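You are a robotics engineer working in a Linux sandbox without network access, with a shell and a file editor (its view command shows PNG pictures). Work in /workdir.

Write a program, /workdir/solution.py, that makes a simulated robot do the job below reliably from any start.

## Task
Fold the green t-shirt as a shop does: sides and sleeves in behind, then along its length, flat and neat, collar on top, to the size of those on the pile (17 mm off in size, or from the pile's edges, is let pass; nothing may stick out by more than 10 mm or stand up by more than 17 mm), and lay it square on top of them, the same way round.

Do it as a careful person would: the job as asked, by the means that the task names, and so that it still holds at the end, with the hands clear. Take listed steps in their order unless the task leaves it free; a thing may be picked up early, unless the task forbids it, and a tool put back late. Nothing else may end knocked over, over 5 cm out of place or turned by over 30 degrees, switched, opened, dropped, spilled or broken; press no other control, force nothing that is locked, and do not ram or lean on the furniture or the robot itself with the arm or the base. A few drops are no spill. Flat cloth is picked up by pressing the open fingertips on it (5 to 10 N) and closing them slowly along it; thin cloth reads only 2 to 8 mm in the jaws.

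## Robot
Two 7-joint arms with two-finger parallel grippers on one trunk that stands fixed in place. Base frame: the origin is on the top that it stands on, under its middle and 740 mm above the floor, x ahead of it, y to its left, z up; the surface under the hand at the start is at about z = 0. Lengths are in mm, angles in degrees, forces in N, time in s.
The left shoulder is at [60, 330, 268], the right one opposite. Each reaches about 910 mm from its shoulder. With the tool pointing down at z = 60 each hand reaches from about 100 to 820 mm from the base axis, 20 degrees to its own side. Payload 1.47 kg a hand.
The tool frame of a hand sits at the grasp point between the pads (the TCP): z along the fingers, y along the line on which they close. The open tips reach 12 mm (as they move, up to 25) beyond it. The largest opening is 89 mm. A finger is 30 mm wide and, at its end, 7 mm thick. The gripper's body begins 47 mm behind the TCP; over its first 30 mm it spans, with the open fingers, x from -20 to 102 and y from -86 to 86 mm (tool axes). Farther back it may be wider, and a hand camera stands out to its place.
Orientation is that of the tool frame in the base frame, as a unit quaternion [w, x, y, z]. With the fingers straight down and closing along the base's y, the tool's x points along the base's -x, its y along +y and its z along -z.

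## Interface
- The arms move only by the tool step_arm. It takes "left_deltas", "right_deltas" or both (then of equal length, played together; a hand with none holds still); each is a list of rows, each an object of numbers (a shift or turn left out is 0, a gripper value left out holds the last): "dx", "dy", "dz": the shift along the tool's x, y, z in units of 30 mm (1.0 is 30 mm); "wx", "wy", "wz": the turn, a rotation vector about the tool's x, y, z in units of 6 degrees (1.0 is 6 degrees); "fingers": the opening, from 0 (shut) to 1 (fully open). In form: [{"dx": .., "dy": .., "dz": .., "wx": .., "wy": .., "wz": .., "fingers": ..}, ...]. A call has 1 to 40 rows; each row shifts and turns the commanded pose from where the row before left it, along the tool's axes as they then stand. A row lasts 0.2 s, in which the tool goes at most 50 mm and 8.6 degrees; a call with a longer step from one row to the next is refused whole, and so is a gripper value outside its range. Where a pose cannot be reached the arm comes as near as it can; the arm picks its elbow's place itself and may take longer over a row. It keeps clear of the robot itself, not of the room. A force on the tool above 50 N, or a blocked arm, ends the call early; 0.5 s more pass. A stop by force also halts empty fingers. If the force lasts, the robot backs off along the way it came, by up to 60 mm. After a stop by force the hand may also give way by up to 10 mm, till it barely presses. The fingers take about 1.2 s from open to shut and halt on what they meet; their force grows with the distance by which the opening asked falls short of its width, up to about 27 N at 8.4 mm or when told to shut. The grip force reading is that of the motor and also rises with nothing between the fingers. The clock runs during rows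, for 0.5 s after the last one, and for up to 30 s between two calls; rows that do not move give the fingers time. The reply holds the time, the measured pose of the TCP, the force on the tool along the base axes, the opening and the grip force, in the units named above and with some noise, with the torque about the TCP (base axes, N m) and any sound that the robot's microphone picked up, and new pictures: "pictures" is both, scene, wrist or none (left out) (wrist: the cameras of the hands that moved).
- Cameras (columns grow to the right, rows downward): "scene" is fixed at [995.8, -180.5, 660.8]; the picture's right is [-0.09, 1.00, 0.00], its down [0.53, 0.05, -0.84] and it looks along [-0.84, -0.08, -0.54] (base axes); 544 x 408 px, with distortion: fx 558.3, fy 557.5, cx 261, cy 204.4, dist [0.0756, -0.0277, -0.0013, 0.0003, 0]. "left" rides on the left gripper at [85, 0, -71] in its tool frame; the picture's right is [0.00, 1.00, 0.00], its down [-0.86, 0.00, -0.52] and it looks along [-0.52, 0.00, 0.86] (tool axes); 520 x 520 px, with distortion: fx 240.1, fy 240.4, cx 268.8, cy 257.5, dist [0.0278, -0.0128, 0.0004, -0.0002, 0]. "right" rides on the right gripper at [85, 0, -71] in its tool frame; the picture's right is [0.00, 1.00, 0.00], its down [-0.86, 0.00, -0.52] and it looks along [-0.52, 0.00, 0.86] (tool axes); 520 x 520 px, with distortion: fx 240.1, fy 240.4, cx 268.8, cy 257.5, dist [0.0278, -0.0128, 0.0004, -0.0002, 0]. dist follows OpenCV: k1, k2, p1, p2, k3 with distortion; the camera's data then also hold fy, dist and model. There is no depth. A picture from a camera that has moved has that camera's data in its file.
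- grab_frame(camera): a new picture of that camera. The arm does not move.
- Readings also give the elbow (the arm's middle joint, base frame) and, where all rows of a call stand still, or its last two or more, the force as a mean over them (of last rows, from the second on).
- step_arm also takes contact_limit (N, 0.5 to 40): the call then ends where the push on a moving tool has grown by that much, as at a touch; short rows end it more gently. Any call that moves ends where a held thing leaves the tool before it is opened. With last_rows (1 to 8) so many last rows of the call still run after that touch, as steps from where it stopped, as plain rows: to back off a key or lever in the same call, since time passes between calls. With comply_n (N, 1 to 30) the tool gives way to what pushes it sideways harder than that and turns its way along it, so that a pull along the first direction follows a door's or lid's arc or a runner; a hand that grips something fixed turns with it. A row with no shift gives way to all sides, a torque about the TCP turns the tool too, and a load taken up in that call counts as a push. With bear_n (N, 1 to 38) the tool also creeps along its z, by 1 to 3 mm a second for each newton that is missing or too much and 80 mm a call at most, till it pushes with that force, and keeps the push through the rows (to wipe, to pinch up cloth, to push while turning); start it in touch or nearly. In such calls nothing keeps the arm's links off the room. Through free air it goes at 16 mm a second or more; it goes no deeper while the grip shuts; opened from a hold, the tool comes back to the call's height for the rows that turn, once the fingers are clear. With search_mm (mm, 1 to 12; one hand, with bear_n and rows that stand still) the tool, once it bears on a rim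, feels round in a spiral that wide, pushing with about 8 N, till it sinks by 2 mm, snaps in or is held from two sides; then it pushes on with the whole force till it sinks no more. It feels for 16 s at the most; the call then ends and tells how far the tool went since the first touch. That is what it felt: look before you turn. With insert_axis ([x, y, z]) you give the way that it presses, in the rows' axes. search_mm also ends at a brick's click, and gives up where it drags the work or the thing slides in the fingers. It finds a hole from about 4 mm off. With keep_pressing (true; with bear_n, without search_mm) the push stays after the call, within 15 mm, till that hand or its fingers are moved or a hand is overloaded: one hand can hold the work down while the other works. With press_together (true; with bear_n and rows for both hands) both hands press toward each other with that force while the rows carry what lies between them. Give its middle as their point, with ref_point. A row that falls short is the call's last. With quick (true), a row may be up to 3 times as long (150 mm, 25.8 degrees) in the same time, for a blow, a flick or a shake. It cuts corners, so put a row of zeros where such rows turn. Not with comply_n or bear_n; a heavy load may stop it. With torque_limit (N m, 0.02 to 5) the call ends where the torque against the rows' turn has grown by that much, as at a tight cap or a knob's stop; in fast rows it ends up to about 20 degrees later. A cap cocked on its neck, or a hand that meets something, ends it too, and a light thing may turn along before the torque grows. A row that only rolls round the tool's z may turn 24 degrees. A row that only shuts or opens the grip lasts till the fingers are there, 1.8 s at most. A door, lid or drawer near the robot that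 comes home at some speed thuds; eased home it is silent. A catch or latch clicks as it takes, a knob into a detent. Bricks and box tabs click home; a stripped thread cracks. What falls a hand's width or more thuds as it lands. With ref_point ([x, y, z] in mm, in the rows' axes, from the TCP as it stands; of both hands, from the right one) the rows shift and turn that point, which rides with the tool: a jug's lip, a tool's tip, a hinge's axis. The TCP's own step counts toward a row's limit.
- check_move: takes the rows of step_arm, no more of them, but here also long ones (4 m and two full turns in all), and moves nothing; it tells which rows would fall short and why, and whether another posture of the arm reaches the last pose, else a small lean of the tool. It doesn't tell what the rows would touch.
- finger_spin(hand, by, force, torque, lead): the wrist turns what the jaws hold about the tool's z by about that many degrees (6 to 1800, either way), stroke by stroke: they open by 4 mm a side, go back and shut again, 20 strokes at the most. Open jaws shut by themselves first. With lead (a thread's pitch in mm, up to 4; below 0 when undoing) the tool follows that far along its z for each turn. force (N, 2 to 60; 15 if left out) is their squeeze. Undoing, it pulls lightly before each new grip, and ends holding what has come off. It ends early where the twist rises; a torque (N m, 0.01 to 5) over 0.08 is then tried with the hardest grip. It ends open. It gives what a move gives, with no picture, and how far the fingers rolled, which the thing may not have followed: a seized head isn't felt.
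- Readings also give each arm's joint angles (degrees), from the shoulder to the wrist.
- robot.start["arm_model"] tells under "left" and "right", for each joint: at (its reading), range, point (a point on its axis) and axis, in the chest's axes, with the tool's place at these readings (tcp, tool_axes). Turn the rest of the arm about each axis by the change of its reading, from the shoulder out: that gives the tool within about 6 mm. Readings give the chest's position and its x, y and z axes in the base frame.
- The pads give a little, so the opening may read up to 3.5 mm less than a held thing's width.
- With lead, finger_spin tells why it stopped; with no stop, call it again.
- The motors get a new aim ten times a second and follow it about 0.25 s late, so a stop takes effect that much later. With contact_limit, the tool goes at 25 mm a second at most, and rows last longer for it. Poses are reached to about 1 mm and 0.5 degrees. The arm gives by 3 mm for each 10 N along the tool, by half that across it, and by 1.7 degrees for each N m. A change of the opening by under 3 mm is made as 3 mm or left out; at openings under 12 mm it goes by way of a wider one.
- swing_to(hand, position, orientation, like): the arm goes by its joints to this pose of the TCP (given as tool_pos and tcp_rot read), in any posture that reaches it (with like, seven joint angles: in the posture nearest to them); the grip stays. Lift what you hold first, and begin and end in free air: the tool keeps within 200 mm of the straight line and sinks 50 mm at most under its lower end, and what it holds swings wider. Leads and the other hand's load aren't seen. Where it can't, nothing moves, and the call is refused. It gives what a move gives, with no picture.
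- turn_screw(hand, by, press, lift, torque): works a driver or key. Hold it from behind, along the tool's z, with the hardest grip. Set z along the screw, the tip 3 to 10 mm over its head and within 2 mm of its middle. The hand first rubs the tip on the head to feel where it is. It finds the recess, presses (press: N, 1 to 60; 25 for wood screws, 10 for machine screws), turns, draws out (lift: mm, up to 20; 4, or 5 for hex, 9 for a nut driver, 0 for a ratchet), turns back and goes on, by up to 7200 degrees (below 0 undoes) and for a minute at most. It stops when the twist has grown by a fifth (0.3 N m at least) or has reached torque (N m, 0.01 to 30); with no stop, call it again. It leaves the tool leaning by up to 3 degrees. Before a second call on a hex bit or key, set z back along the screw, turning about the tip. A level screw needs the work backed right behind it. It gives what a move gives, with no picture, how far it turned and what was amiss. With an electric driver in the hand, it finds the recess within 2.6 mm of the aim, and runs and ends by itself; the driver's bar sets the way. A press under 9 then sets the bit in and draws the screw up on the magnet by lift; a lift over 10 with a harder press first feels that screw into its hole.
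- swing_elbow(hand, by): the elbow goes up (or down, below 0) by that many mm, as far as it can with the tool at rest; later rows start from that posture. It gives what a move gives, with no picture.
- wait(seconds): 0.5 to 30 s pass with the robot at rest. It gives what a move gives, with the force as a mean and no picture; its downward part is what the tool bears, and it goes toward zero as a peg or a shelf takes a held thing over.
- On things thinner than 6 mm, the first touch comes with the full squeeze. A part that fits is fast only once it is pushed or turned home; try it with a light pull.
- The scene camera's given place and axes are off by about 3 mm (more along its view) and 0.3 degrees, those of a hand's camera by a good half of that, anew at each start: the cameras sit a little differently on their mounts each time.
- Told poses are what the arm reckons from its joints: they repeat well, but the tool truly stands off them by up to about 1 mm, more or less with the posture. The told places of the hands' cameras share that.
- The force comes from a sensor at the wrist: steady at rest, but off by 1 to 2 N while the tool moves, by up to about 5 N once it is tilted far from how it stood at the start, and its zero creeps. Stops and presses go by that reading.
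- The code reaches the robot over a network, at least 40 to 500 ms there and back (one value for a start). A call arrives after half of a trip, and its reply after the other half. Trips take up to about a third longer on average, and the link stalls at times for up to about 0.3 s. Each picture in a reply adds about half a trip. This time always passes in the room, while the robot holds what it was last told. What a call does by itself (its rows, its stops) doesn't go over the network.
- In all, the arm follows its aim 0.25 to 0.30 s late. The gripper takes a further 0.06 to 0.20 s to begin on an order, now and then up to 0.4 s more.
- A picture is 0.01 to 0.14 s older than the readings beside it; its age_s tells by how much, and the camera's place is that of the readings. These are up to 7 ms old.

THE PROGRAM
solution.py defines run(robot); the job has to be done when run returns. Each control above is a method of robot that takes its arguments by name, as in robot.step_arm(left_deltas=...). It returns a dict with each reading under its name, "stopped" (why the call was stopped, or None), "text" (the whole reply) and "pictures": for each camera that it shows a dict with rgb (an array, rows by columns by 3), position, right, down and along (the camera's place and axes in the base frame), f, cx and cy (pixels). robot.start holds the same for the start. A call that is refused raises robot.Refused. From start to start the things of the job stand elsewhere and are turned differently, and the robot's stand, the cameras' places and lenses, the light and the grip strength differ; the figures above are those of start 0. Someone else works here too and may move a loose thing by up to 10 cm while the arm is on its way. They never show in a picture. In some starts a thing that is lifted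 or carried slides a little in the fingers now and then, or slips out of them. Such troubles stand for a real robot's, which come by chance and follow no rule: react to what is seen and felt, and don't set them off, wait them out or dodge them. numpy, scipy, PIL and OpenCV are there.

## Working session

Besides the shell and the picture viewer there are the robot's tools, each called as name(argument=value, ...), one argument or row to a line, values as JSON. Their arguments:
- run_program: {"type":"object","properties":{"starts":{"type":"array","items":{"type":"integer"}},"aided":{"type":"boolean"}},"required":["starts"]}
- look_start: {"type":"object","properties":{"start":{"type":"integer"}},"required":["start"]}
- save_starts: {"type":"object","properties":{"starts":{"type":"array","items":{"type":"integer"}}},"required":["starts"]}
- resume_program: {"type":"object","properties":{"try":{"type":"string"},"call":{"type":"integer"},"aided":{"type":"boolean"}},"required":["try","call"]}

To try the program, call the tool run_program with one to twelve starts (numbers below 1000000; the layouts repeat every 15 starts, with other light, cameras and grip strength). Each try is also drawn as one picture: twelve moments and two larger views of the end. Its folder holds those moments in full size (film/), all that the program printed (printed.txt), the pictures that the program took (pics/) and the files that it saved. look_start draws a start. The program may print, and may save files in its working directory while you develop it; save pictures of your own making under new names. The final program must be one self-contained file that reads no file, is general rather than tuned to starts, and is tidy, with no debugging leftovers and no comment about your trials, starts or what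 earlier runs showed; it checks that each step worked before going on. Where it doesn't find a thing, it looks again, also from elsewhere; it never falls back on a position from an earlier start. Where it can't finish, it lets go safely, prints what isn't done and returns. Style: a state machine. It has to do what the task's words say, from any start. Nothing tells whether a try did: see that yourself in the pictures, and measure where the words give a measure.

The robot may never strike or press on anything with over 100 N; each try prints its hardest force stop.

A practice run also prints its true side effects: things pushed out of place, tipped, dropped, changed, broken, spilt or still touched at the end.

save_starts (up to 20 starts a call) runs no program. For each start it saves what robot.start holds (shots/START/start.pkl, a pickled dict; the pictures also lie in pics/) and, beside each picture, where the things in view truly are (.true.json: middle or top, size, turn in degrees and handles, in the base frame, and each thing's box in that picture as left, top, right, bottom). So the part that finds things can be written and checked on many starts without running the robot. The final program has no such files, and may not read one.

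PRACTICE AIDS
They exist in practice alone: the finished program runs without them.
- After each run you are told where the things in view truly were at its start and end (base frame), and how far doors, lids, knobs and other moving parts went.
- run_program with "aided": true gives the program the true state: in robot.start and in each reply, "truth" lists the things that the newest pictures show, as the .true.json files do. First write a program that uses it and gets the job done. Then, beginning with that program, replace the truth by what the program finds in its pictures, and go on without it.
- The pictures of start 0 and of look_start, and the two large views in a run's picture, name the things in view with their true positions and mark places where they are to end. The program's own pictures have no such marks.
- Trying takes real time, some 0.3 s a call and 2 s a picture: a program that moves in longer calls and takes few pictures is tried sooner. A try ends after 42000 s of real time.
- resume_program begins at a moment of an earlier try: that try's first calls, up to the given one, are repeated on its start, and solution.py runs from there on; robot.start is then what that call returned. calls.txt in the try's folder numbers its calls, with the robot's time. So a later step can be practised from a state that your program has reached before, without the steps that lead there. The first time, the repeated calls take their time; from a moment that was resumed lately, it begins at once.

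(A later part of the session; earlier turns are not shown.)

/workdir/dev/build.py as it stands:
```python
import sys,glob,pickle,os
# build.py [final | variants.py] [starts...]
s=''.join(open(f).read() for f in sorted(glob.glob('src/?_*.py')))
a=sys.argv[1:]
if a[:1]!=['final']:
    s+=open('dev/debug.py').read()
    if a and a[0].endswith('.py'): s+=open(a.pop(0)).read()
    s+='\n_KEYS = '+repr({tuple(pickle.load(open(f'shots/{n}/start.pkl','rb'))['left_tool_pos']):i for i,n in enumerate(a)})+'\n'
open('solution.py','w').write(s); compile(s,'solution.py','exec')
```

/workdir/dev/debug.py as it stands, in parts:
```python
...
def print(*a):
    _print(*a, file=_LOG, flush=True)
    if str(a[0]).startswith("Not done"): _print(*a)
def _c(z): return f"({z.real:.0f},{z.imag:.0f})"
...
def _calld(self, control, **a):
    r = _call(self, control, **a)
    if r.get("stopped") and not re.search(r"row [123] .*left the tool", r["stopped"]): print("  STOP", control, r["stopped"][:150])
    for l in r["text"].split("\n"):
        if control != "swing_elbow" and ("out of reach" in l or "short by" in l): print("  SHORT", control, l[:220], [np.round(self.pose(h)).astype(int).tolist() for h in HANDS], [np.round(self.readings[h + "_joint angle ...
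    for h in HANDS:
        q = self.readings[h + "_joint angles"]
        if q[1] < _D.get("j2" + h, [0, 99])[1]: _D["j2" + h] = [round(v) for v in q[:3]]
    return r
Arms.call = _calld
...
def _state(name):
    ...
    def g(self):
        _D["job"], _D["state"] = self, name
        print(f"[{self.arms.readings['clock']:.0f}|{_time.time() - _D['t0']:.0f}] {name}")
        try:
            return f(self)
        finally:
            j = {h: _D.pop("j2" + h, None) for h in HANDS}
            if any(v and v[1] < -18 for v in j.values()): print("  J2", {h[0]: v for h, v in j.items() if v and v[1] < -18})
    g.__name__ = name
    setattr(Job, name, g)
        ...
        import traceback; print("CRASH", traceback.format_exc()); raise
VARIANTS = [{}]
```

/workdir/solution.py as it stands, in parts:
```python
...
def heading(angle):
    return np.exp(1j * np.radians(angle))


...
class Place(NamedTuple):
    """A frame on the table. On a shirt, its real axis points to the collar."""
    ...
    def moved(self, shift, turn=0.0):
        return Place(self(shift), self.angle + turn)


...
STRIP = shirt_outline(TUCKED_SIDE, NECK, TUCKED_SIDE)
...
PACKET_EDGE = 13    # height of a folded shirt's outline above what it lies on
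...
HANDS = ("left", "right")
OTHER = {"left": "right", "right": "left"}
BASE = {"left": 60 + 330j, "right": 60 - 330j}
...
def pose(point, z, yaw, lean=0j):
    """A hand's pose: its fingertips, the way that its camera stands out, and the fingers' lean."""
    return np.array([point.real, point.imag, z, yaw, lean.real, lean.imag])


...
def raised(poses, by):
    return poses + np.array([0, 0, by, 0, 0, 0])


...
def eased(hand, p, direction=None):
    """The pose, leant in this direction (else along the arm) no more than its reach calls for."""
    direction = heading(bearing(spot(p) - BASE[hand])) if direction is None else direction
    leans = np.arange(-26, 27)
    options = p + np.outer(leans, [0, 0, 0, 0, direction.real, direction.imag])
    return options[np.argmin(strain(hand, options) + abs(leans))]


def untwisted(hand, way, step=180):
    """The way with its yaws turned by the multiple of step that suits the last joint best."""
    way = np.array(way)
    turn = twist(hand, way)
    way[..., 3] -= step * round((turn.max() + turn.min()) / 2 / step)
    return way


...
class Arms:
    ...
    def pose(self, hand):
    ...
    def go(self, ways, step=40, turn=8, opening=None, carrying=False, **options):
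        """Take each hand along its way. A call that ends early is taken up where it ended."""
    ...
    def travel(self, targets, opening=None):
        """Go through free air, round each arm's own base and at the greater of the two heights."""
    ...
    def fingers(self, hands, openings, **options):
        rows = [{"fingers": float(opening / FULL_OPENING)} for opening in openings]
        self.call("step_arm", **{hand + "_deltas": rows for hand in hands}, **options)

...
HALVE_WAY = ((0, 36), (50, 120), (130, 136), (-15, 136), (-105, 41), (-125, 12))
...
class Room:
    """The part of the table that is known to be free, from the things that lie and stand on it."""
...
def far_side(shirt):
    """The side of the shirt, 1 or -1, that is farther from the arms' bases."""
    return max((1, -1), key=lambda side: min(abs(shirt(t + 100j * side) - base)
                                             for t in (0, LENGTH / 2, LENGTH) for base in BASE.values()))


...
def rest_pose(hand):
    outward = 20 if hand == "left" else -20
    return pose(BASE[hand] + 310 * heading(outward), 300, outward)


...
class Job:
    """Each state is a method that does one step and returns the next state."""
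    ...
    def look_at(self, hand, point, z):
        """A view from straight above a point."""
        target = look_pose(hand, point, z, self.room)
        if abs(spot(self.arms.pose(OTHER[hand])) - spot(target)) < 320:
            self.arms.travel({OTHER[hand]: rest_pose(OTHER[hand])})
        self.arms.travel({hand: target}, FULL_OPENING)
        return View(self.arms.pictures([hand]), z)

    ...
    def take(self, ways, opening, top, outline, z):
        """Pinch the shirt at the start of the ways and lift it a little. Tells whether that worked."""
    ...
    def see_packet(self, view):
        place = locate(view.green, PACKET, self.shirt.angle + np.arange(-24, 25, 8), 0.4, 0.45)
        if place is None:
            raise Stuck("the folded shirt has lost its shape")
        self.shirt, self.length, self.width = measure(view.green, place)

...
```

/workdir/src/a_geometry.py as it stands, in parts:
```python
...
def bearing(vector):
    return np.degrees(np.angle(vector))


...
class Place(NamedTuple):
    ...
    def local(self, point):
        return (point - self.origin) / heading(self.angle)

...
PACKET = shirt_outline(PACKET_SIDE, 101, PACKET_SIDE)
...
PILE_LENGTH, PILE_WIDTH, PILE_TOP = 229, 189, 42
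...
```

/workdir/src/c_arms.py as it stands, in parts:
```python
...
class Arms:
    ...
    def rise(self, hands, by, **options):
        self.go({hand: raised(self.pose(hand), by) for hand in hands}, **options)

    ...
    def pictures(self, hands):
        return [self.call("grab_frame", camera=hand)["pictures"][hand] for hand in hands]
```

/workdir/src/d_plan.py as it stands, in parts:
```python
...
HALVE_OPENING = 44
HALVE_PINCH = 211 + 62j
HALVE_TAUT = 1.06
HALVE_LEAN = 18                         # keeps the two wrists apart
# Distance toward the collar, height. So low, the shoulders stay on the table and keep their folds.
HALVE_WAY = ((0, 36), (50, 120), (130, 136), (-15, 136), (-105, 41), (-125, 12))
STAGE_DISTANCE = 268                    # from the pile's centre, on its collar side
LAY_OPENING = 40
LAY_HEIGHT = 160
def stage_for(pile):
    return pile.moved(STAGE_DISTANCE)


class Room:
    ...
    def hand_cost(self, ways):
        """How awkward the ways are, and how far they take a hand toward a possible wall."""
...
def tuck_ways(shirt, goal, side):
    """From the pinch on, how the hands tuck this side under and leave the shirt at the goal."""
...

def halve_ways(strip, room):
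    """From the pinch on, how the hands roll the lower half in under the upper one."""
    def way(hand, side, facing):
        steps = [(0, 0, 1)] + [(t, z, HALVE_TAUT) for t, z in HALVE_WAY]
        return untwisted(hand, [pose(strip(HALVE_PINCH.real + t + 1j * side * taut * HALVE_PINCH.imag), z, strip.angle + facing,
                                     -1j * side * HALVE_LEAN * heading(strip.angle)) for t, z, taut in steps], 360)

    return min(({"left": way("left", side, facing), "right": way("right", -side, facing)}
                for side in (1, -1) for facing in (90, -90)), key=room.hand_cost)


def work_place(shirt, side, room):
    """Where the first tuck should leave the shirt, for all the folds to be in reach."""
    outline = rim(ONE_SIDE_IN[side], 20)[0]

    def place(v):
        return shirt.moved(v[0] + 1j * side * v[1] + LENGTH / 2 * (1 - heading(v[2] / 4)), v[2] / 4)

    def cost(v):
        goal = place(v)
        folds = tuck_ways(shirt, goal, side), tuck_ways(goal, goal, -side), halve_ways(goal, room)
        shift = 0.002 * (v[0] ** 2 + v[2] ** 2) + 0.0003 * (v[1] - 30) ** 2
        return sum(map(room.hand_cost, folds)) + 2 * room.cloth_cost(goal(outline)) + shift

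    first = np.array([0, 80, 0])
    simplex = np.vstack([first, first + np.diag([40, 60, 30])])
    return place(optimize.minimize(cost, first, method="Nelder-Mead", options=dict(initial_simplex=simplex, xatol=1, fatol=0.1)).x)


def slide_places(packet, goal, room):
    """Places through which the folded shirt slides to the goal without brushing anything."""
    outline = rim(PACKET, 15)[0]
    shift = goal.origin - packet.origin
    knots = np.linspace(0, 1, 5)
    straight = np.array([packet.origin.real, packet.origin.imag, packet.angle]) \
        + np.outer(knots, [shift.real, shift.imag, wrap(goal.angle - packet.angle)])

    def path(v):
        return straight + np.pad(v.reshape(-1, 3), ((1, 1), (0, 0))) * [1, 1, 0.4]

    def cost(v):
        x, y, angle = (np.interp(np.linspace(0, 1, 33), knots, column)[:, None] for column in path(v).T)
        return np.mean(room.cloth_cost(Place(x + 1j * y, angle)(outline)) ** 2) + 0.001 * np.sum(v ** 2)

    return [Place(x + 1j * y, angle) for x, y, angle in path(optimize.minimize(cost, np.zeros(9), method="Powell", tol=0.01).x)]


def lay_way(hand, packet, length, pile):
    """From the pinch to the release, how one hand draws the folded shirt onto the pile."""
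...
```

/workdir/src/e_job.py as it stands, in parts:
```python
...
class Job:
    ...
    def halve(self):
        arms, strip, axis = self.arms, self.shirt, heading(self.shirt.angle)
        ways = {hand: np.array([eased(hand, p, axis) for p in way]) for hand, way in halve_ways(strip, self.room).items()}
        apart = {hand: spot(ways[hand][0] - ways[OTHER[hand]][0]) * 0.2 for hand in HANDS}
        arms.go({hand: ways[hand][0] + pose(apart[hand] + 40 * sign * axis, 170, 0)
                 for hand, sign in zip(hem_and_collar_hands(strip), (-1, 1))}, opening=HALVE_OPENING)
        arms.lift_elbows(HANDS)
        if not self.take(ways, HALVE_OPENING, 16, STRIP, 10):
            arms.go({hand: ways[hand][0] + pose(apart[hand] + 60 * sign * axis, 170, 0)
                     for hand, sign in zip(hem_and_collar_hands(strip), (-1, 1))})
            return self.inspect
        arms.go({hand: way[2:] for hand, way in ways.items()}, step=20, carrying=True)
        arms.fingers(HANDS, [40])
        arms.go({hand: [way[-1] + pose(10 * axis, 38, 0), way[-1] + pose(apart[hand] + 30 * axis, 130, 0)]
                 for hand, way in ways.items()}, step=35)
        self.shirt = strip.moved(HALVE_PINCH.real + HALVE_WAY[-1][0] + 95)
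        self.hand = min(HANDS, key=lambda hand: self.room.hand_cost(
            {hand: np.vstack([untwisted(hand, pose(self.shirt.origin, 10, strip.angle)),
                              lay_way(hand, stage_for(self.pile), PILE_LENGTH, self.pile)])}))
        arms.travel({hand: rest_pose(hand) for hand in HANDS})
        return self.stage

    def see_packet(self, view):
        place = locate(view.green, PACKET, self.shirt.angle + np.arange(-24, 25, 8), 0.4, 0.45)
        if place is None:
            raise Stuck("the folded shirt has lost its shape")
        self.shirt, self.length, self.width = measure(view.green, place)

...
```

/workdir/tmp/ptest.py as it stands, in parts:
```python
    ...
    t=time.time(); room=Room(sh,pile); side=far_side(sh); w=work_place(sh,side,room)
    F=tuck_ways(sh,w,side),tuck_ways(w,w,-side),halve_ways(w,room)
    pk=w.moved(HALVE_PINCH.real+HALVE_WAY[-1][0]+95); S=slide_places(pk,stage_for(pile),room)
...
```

View /workdir/tmp/a.png

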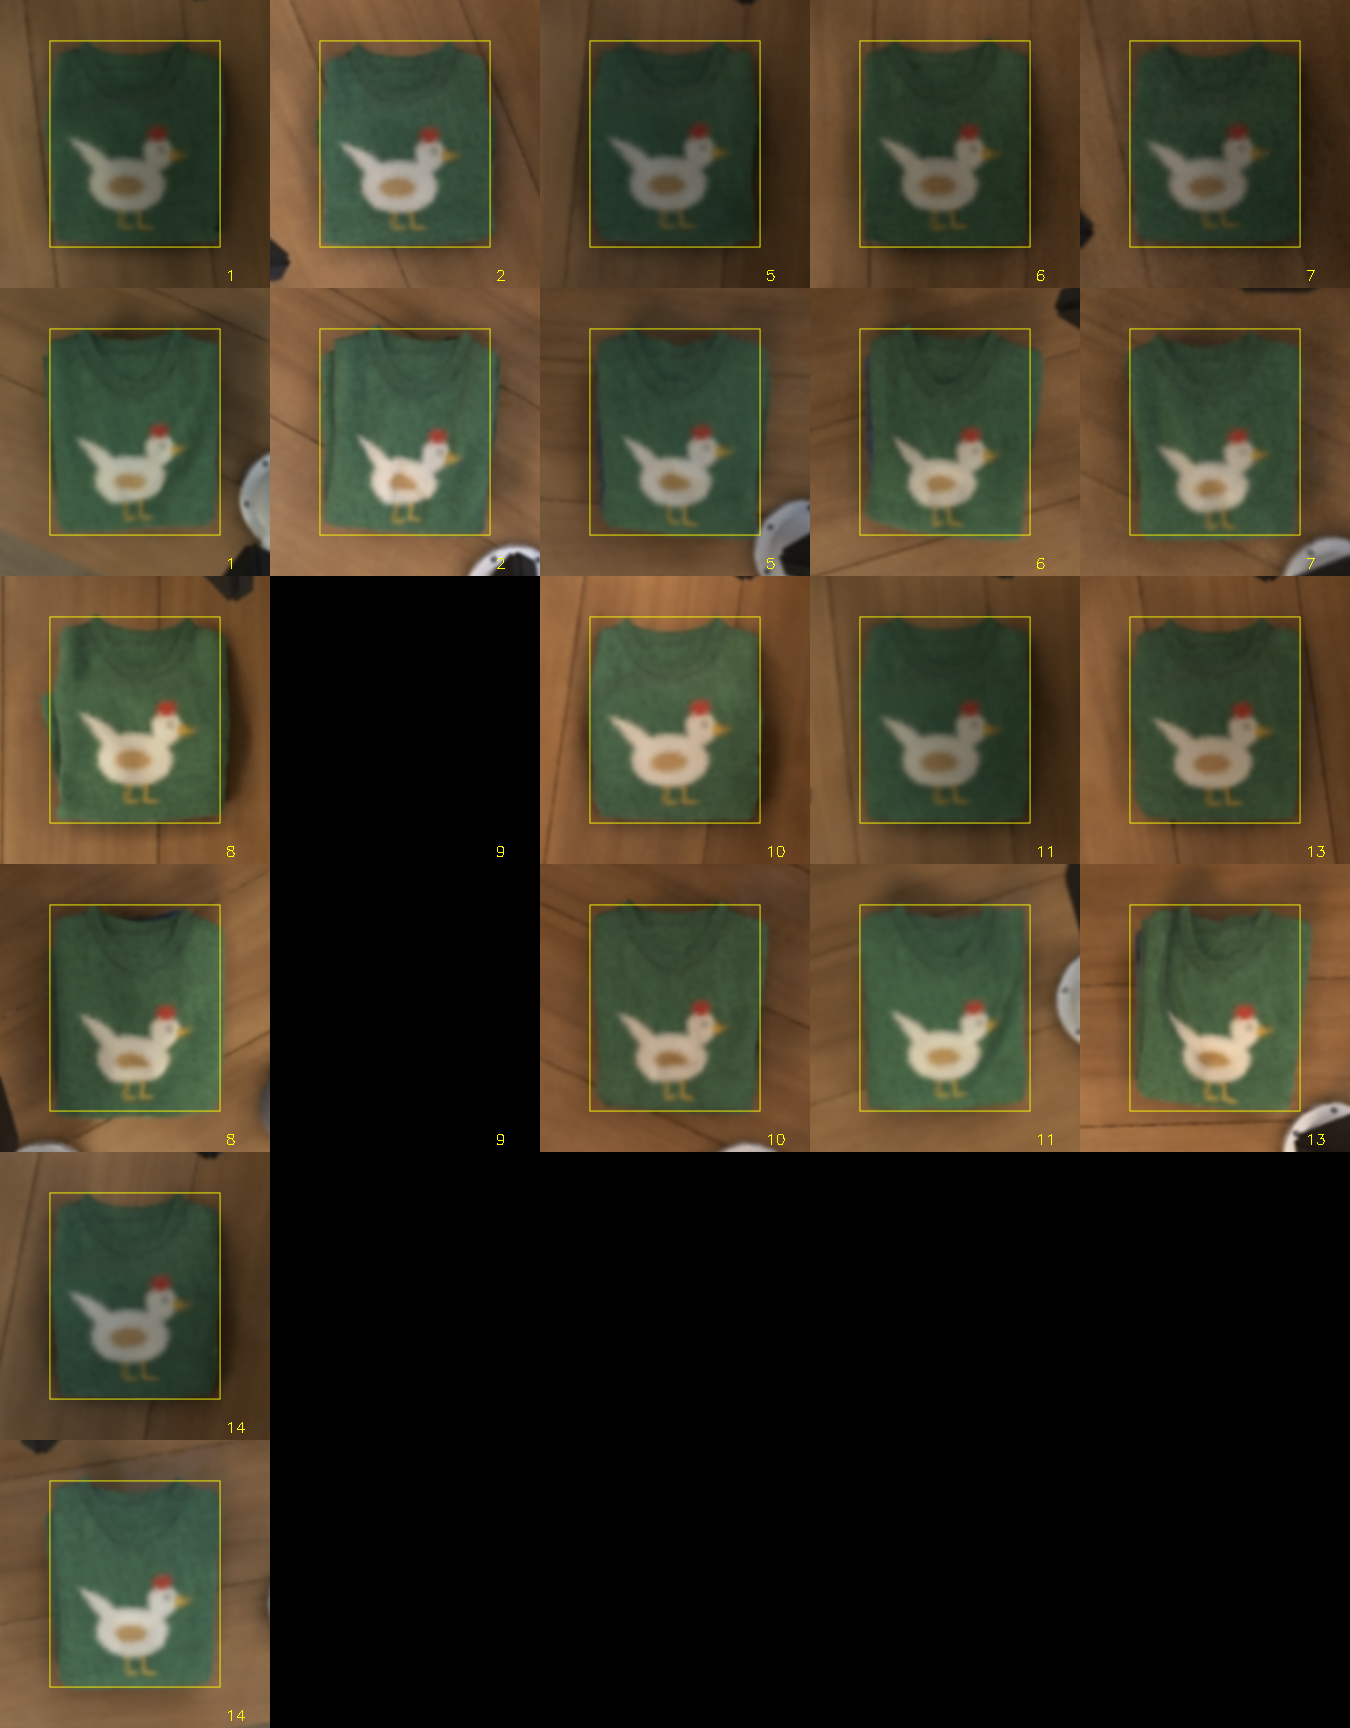

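View /workdir/runs/024_start9/film.png

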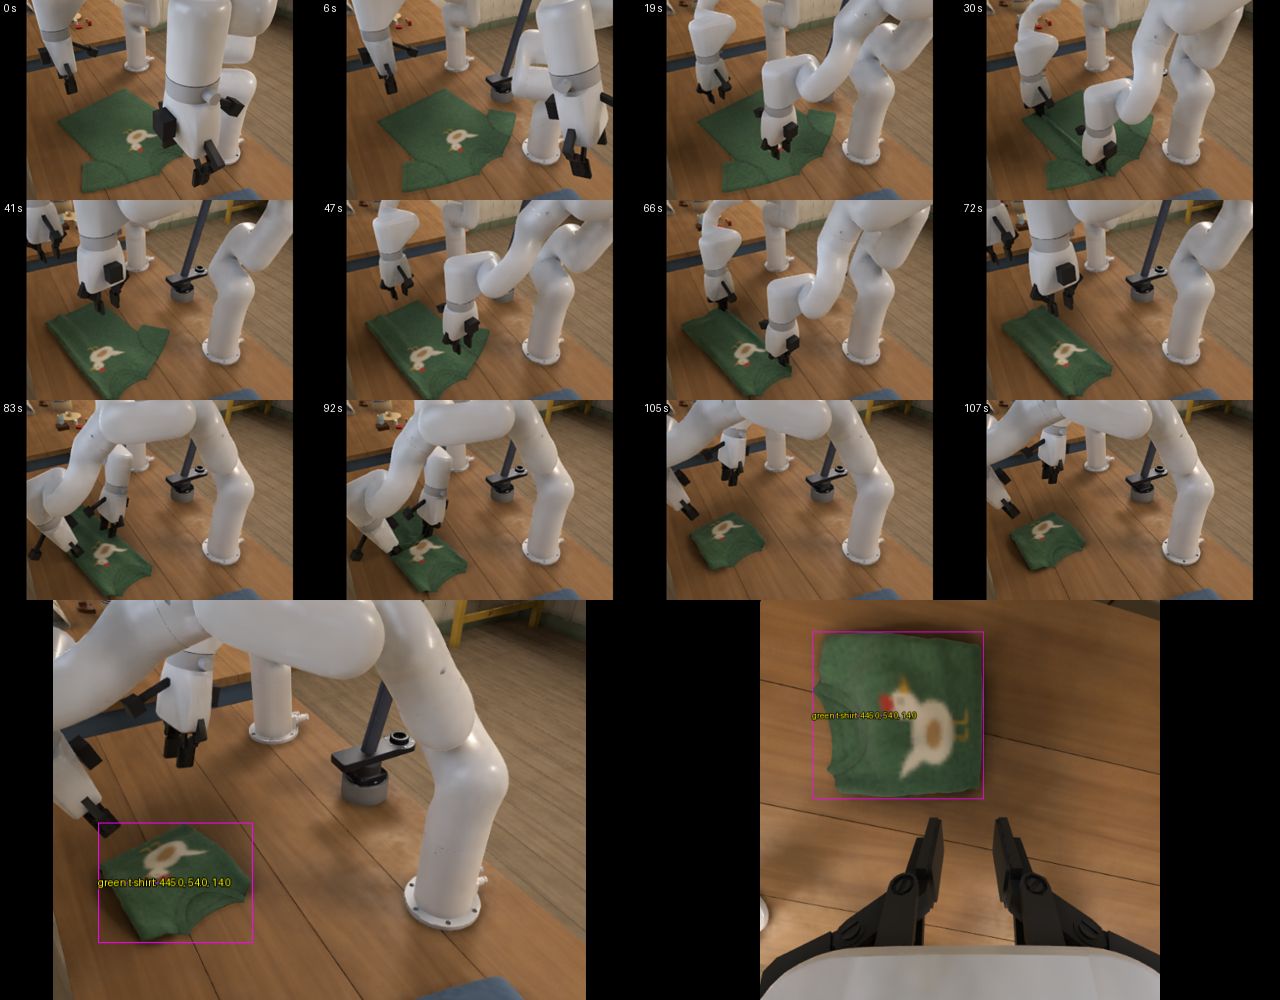

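View /workdir/runs/024_start13/film.png

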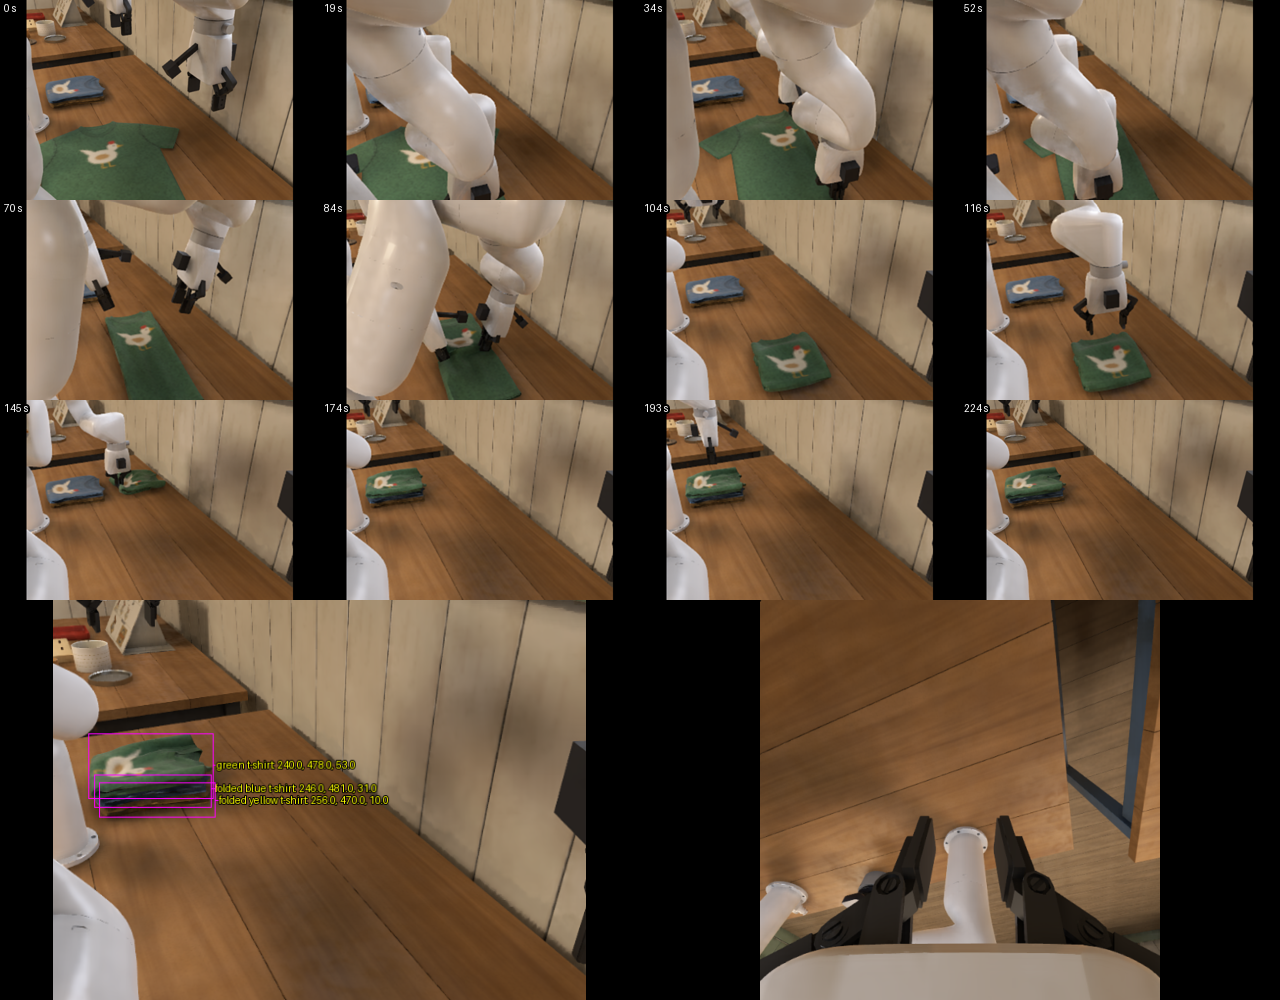

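```bash
cd /workdir; grep -v "FIT\|PACK" runs/024_start13/log.txt | cut -c1-150; for s in 1 2 5 6 7 8 10 11 14; do echo $s $(grep pinch runs/024_start$s/log.txt | tail -1) $(grep "still" runs/024_start$s/log.txt | cut -c8- | tr '\n' ' '); done; tail -8 runs/024_start9/calls.txt
```

```text
{}
[2|2] find_shirt
  J2 {'l': [25, -30, -10]}
[2|4] find_pile
  J2 {'l': [-32, -59, -15]}
[10|12] inspect
  J2 {'l': [-3, -46, 26], 'r': [16, -51, 19]}
[15|18] tuck_first_side
  still 0.47/0.00 2
  pinch [(3.0, 4.8, -56, 49), (2.8, 4.0, -70, -68)]
  J2 {'r': [19, -33, 15]}
[36|296] inspect
  J2 {'l': [8, -22, 13], 'r': [14, -27, 16]}
[40|300] tuck_second_side
  still 0.56/0.01 6
  pinch [(3.1, 3.6, -50, 40), (3.1, 4.8, -78, -72)]
  J2 {'l': [11, -28, 17], 'r': [22, -32, 22]}
[61|524] inspect
  J2 {'l': [9, -19, 12], 'r': [16, -24, 12]}
[65|529] halve
  still 0.73/0.00 4
  pinch [(7.4, 4.3, 101, 56), (9.2, 7.2, 44, -46)]
  J2 {'l': [8, -54, 51], 'r': [-8, -34, -8]}
[100|824] stage
  J2 {'l': [-29, -56, 5], 'r': [-8, -34, -8]}
[130|1005] lay
  still 0.57/0.11 0
  pinch [(6.4, 6.8, 79, 70)]
  J2 {'l': [-67, -45, 7], 'r': [-8, -34, -8]}
[155|1323] square
  J2 {'l': [-67, -63, 25], 'r': [-8, -34, -8]}
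[199|1580] pat
  J2 {'l': [-46, -44, -9], 'r': [-8, -34, -8]}
[221|1839] check
  J2 {'l': [-47, -56, 14], 'r': [-8, -34, -8]}
[224|1849] withdraw
1 pinch [(5.1, 6.3, 58, 57)] 0.48/0.00 0 0.55/0.00 7 0.72/0.00 2 0.49/0.09 6
2 pinch [(4.2, 4.8, 75, 74)] 0.47/0.00 0 0.79/0.05 6 0.69/0.02 1 0.45/0.11 3
5 pinch [(5.1, 4.4, 69, 65)] 0.47/0.00 0 0.56/0.01 5 0.71/0.00 1 0.58/0.01 4
6 pinch [(6.0, 6.4, 52, 47)] 0.47/0.00 0 0.56/0.00 5 0.69/0.00 2 0.56/0.02 2
7 pinch [(4.7, 4.8, 77, 69)] 0.46/0.00 1 0.55/0.01 6 0.71/0.00 3 0.56/0.07 5
8 pinch [(4.9, 5.6, -65, -70)] 0.54/0.02 1 0.71/0.09 5 0.73/0.02 2 0.50/0.06 12
10 pinch [(4.3, 4.3, 102, 82)] 0.47/0.00 0 0.56/0.00 5 0.74/0.00 4 0.49/0.06 1
11 pinch [(5.3, 5.3, 43, 43)] 0.47/0.00 0 0.55/0.00 4 0.71/0.04 6 0.58/0.01 1
14 pinch [(5.4, 5.6, 38, 41)] 0.47/0.00 0 0.55/0.00 5 0.68/0.00 1 0.56/0.01 4
49 92.3 s step_arm
50 93.7 s step_arm
51 99.5 s step_arm
52 102.0 s step_arm
53 103.7 s step_arm
54 104.8 s step_arm
55 105.8 s step_arm
56 106.9 s step_arm
```

```bash
cd /workdir; cat > dev/res.py <<'E'
"""res.py TRY STATE variantfile ['dict(...)']: build a solution that resumes TRY just before STATE; prints the call number"""
import sys,re,glob
tr,state,vf=sys.argv[1:4]; extra=sys.argv[4] if len(sys.argv)>4 else '{}'
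L=open(f'runs/{tr}/log.txt').read().split('\n'); F={}
for l in L:
    m=re.match(r'\[(\d+)\|\d+\] (\w+)',l)
    if m and m[2]==state: clock=float(m[1]); break
    m=re.match(r'  FIT (\w+) ok \((-?\d+),(-?\d+)\)@([-\d.]+)',l)
    if m: F[m[1]]=F['last' if m[1]!='pile' else 'pile']=(complex(int(m[2]),int(m[3])),float(m[4]))
C=[l.split() for l in open(f'runs/{tr}/calls.txt') if l[0].isdigit()]
call=max(int(c[0]) for c in C if abs(float(c[1])-clock)<=0.55 and c[3]=='grab_frame') if state!='stage' else max(int(c[0]) for c in C if abs(float(c[1])-clock)<=0.55)
s=''.join(open(f).read() for f in sorted(glob.glob('src/?_*.py')))+open('dev/debug.py').read()+open(vf).read()
s+=f'''
_KEYS = {{}}
VARIANTS = [{extra}]
_F = {{k: Place(*v) for k, v in {F!r}.items()}}
_init = Job.__init__
def _resumed(self, robot):
    robot.start.setdefault("pictures", {{}})
    _init(self, robot); self.pile, self.shirt = _F["pile"], _F["last"]
    self.side = far_side(_F["open"]); self.room = Room(_F["open"], self.pile)
    self.hand = "left" if self.pile.origin.imag > -100 else "right"
    if "{state}" == "stage": self.shirt = self.shirt.moved(181)
    _D["folded"] = "{state}" in ("lay", "square", "pat")
    self.find_shirt = getattr(self, dict(lay="stage").get("{state}", "{state}"))
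Job.__init__ = _resumed
'''
open('solution.py','w').write(s); compile(s,'s','exec'); print('call',call)
E
cat > dev/v1.py <<'E'

ONE_WAY = HALVE_WAY
ONE_T = 211
ONE_OPEN = 44
def halve(self):
    _D["job"], _D["state"] = self, "halve"
    arms, strip, axis = self.arms, self.shirt, heading(self.shirt.angle)
    def way(hand):
        return untwisted(hand, [eased(hand, pose(strip(ONE_T + t), z, strip.angle + 90), axis) for t, z in ((0, 0),) + ONE_WAY])
    hand = self.hand = min(HANDS, key=lambda h: abs(self.pile.origin - BASE[h]))
    w = way(hand)
    arms.travel({OTHER[hand]: rest_pose(OTHER[hand])})
    arms.travel({hand: raised(w[0], 130)}, ONE_OPEN)
    assert self.take({hand: w}, ONE_OPEN, 16, STRIP, 10)
    arms.go({hand: w[2:]}, step=20, carrying=True)
    arms.fingers([hand], [40])
    arms.go({hand: [w[-1] + pose(10 * axis, 38, 0), w[-1] + pose(30 * axis, 130, 0)]}, step=35)
    self.shirt = strip.moved(ONE_T + ONE_WAY[-1][0] + 95)
    _D["state"] = "stage"
    self.see_packet(self.look_at(self.hand, self.shirt.origin, PACKET_EDGE))
    return None
Job.halve = halve
E
python3 dev/res.py 024_start13 halve dev/v1.py
```

```text
call 40
```

resume_program(
  try="024_start13",
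  call=40,
  aided=true,
)

```text
start 13: the program ran to its end; ended at 97 s after 18 calls; force stops 0; side effects: none; picture: runs/025_start13/film.png
truly, at the start (base frame, mm): green t-shirt middle [233.0, 21.0, 2.0], its own corners (two of the hem, then the upper outer ends) [[34.0, -184.0, 2.0], [364.0, -232.0, 2.0], [499.0, 98.0, 3.0], [0.0, 171.0, 3.0]], the middle of its top edge [263.0, 222.0, 2.0], 100% lying open; folded blue t-shirt middle [246.0, 481.0, 31.0], turned -92.0 degrees; folded yellow t-shirt middle [256.0, 470.0, 10.0], turned -95.0 degrees
truly, at the end (base frame, mm): green t-shirt middle [341.0, -24.0, 15.0], its own corners (two of the hem, then the upper outer ends) [[314.0, -6.0, 1.0], [339.0, 1.0, 1.0], [282.0, 28.0, 21.0], [417.0, 3.0, 25.0]], the middle of its top edge [353.0, 91.0, 2.0], 26% lying open
```

```bash
cd /workdir; d=$(ls -d runs/* | tail -1); echo $d; cat $d/log.txt | cut -c1-200
```

```text
runs/025_start13
{}
  still 0.52/0.01 1
  pinch [(4.3, 6.0, 55, 40)]
  FIT packet ok (342,-11)@84.3 0.97/0.00 
  PACK folded 223x185 [168, 168, 181, 177, 170]   own (3,25)(12,1)(33,61)(22,-76) neck (103,-4) top 40
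[96|563] withdraw
  J2 {'l': [14, -23, 33], 'r': [-19, -33, -1]}
```

```bash
cd /workdir; python3 - <<'E'
import cv2,glob,numpy as np
a=cv2.imread('runs/025_start13/film.png'); print(a.shape)
b=np.hstack([cv2.resize(cv2.imread(f),(450,480)) for f in ('runs/024_start13/top_folded.png','runs/025_start13/top_folded.png')])
p=cv2.imread(sorted(glob.glob('runs/025_start13/pics/*left.png'))[-1]); p=cv2.resize(p[100:400,140:380],(380,480))
cv2.imwrite('tmp/a.png',np.vstack([a[:600],np.hstack([b,p])]))
E
```

```text
(1000, 1280, 3)
```

View /workdir/tmp/a.png

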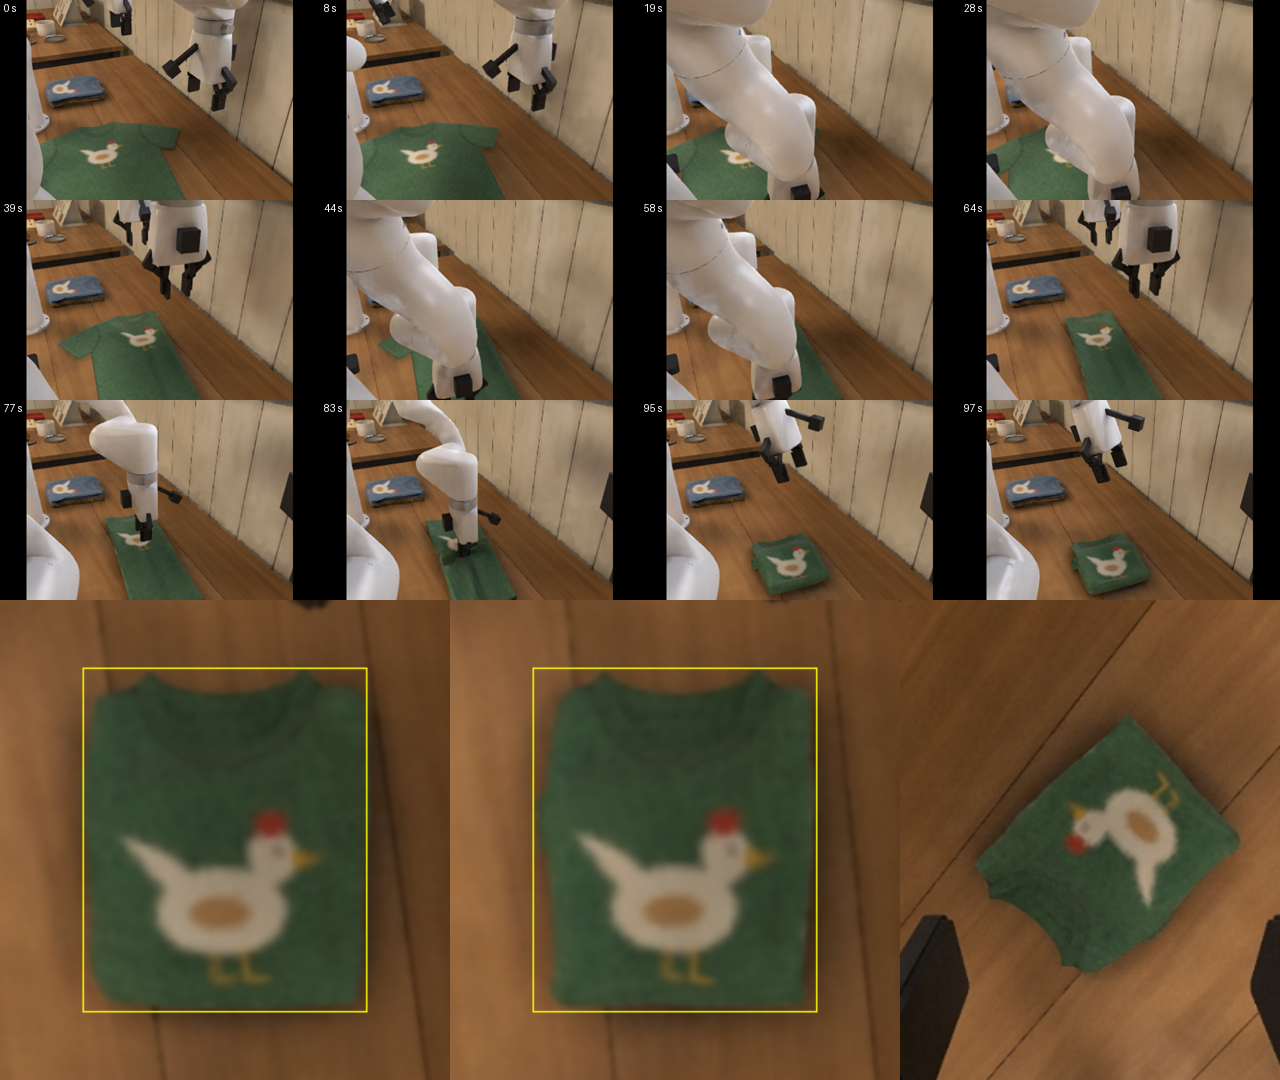

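```bash
cd /workdir; mkdir -p old; cp -r src old/src_twohand; python3 - <<'E'
import re
p='src/d_plan.py'; s=open(p).read()
s=s.replace('''HALVE_PINCH = 211 + 62j
HALVE_TAUT = 1.06
HALVE_LEAN = 18                         # keeps the two wrists apart
''','''HALVE_PINCH = 211
''').replace('HALVE_WAY = ((0, 36),','HALVE_WAY = ((0, 0), (0, 36),')
a=s.index('def halve_ways'); b=s.index('def work_place')
s=s[:a]+'''def halve_way(hand, strip):
    """From the pinch on, how one hand rolls the lower half in under the upper one."""
    return untwisted(hand, [pose(strip(HALVE_PINCH + t), z, strip.angle + 90) for t, z in HALVE_WAY])


'''+s[b:]
s=s.replace('''tuck_ways(goal, goal, -side), halve_ways(goal, room)''','''tuck_ways(goal, goal, -side)''')
s=s.replace('''"""Where the first tuck should leave the shirt, for all the folds to be in reach."""''','''"""Where the first tuck should leave the shirt, for the second one to be in easy reach."""''')
s=s.replace('''    return [Place(x + 1j * y, angle) for x, y, angle in path(optimize.minimize(cost, np.zeros(9), method="Powell", tol=0.01).x)]
''','''    places = [Place(x + 1j * y, angle) for x, y, angle in path(optimize.minimize(cost, np.zeros(9), method="Powell", tol=0.01).x)]
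    return places + [Place(goal.origin + SLIDE_LAG * heading(bearing(goal.origin - places[-2].origin)), places[-1].angle)]
''').replace('LAY_OPENING = 40','SLIDE_LAG = 8                           # the shirt trails the fingers that slide it\nLAY_OPENING = 40')
open(p,'w').write(s)
p='src/e_job.py'; s=open(p).read()
a=s.index('    def halve(self)'); b=s.index('    def see_packet')
s=s[:a]+'''    def halve(self):
        arms, strip, axis = self.arms, self.shirt, heading(self.shirt.angle)
        self.hand = hand = min(HANDS, key=lambda hand: self.room.hand_cost(
            {hand: np.vstack([halve_way(hand, strip), lay_way(hand, stage_for(self.pile), PILE_LENGTH, self.pile)])}))
        way = np.array([eased(hand, p, axis) for p in halve_way(hand, strip)])
        arms.travel({OTHER[hand]: rest_pose(OTHER[hand])})
        arms.travel({hand: raised(way[0], 130)}, HALVE_OPENING)
        if not self.take({hand: way}, HALVE_OPENING, 16, STRIP, 10):
            return self.inspect
        arms.go({hand: way[2:]}, step=20, carrying=True)
        arms.fingers([hand], [40])
        arms.go({hand: [way[-1] + pose(10 * axis, 38, 0), way[-1] + pose(30 * axis, 130, 0)]}, step=35)
        self.shirt = strip.moved(HALVE_PINCH + HALVE_WAY[-1][0] + 95)
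        return self.stage

'''+s[b:]
open(p,'w').write(s)
p='tmp/ptest.py'; s=open(p).read()
s=s.replace("halve_ways(w,room)","{'left' if pile.origin.imag>-100 else 'right':halve_way('left' if pile.origin.imag>-100 else 'right',w)}").replace('HALVE_PINCH.real','HALVE_PINCH')
open(p,'w').write(s)
p='dev/debug.py'; s=open(p).read()
s=s.replace('''        if q[1] < _D.get("j2" + h, [0, 99])[1]: _D["j2" + h] = [round(v) for v in q[:3]]
''','''        e = self.readings["right_elbow"]; _D["wall"] = min(_D.get("wall", (999,)), (round((e[0] + e[1] + 470) / 1.414), [round(v) for v in self.readings["right_joint angles"][:3]]))
''')
s=s.replace('''            j = {h: _D.pop("j2" + h, None) for h in HANDS}
            if any(v and v[1] < -18 for v in j.values()): print("  J2", {h[0]: v for h, v in j.items() if v and v[1] < -18})
''','''            w = _D.pop("wall", (999,))
            if w[0] < 130 and self.pile and self.pile.origin.imag < -100: print("  WALL", name, w)
''')
s=s.replace('''        print(f"[{self.arms.readings['clock']:.0f}''','''        if name in STOP_AT: return None
        print(f"[{self.arms.readings['clock']:.0f}''').replace('VARIANTS = [{}]','STOP_AT = ()\nVARIANTS = [{}]\n')
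open(p,'w').write(s)
E
python3 tmp/ptest.py
cat > dev/v2.py <<'E'

def _peek(self, tag):
    self.arms.pictures([self.hand]); p = self.arms.pose(self.hand)
    T = [t for t in self.arms.readings.get("truth", []) if "green" in t["name"]]
    f = lambda q: "(%.0f,%.0f,%.0f)" % (self.pile.local(complex(*q[:2])).real, self.pile.local(complex(*q[:2])).imag, q[2])
    print("  TR", tag, "hand", f(p), "lean", _c(complex(*p[4:]) / heading(self.pile.angle)), *([" neck", f(T[0]["neck"]), "own", *map(f, T[0]["own_corners"])] if T else []))
def lay(self):
    _D["job"], _D["state"] = self, "lay"
    print(f"[{self.arms.readings['clock']:.0f}|{_time.time() - _D['t0']:.0f}] lay")
    arms, hand = self.arms, self.hand
    way = lay_way(hand, self.shirt, self.length, self.pile)
    arms.travel({hand: raised(way[0], 130)}, LAY_OPENING)
    if not self.take({hand: way}, LAY_OPENING, 22, PACKET, PACKET_EDGE):
        return self.stage
    _peek(self, 1)
    for k, p in enumerate([way[2], (way[2] + way[3]) / 2, way[3], way[4], way[5]]):
        arms.go({hand: p}, step=15, turn=5, carrying=True); _peek(self, k + 2)
    arms.go({hand: way[-1]}, step=5, opening=LAY_OPENING)
    arms.rise([hand], 60)
    self.shirt = self.pile
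    _D["state"] = "square"
    self.see_packet(self.look_at(self.hand, self.pile.origin, PILE_TOP + PACKET_EDGE))
Job.lay = lay
E
python3 dev/build.py dev/v2.py
```

```text
0 1 (30+95j) 0 [2, 2, 1] [0, 0, 0] 0 tw [32] right 2 slide [0, 0, 0, 0, 0, 2] 0.2s
1 -1 (5-75j) -1 [3, 3, 1] [0, 0, 0] 0 tw [48] left 1 slide [0, 0, 0, 2, 0, 2] 0.2s
2 -1 (29-46j) -3 [3, 3, 1] [0, 1, 0] 0 tw [39] left 2 slide [0, 0, 0, 16, 0, 2] 0.2s
3 1 (24+140j) -1 [2, 2, 0] [0, 0, 0] 0 tw [22] right 2 slide [0, 0, 0, 1, 0, 2] 0.3s
4 1 (46+137j) -2 [9, 2, 1] [7, 0, 0] 0 tw [26] right 2 slide [0, 0, 0, 6, 0, 2] 0.2s
5 -1 (-3-74j) -1 [3, 3, 1] [0, 0, 0] 0 tw [51] left 1 slide [0, 0, 0, 1, 0, 2] 0.2s
6 -1 (-7-110j) 0 [3, 3, 1] [0, 0, 0] 0 tw [53] left 1 slide [0, 0, 0, 0, 0, 2] 0.1s
7 -1 (-0-79j) 0 [3, 3, 1] [0, 0, 0] 0 tw [48] left 1 slide [0, 0, 0, 14, 0, 2] 0.2s
8 -1 (25-162j) 1 [28, 14, 90] [0, 0, 89] 0 tw [59] left 10 slide [0, 0, 0, 0, 0, 1] 0.3s
9 -1 (-7-125j) -2 [3, 3, 1] [0, 0, 0] 0 tw [54] left 1 slide [0, 0, 0, 0, 0, 2] 0.1s
10 -1 (-2-76j) -1 [3, 3, 1] [0, 0, 0] 0 tw [49] left 2 slide [0, 0, 0, 7, 0, 2] 0.4s
11 -1 (-1-85j) -2 [3, 3, 1] [0, 0, 0] 0 tw [49] left 1 slide [0, 0, 0, 0, 0, 2] 0.1s
12 1 (30+139j) -1 [2, 2, 0] [0, 0, 0] 0 tw [21] right 2 slide [0, 0, 0, 1, 0, 2] 0.2s
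13 -1 (16-132j) 2 [3, 3, 1] [0, 0, 0] 0 tw [51] left 1 slide [0, 0, 0, 10, 0, 2] 0.4s
14 -1 (-7-102j) -1 [3, 3, 1] [0, 0, 0] 0 tw [55] left 1 slide [0, 0, 0, 0, 0, 2] 0.1s
```

View /workdir/tmp/a.png

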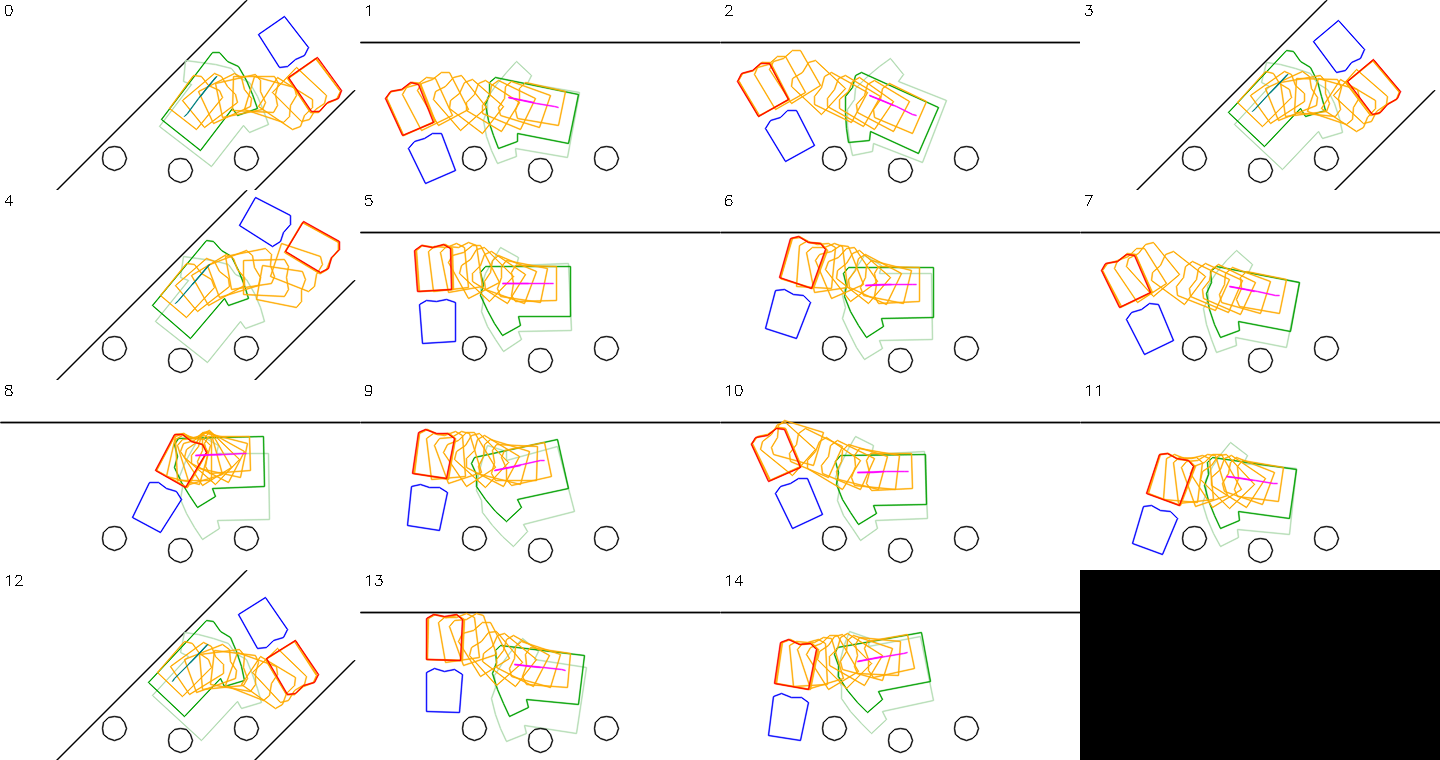

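```bash
cd /workdir; python3 - <<'E'
p='src/e_job.py'; s=open(p).read()
s=s.replace('''        self.hand = hand = min(HANDS, key=lambda hand: self.room.hand_cost(
            {hand: np.vstack([halve_way(hand, strip), lay_way(hand, stage_for(self.pile), PILE_LENGTH, self.pile)])}))
''','''        self.hand = min(HANDS, key=lambda hand: self.room.hand_cost(
            {hand: lay_way(hand, stage_for(self.pile), PILE_LENGTH, self.pile)}))
        hand = min(HANDS, key=lambda hand: self.room.hand_cost({hand: halve_way(hand, strip)}) + 10 * (hand != self.hand))
''').replace('''HALVE_WAY[-1][0] + 95)
''','''HALVE_WAY[-1][0] + 95)
        if hand != self.hand:
            arms.travel({hand: rest_pose(hand)})
''')
open(p,'w').write(s)
E
python3 dev/build.py dev/v2.py
```

```text
(no output)
```

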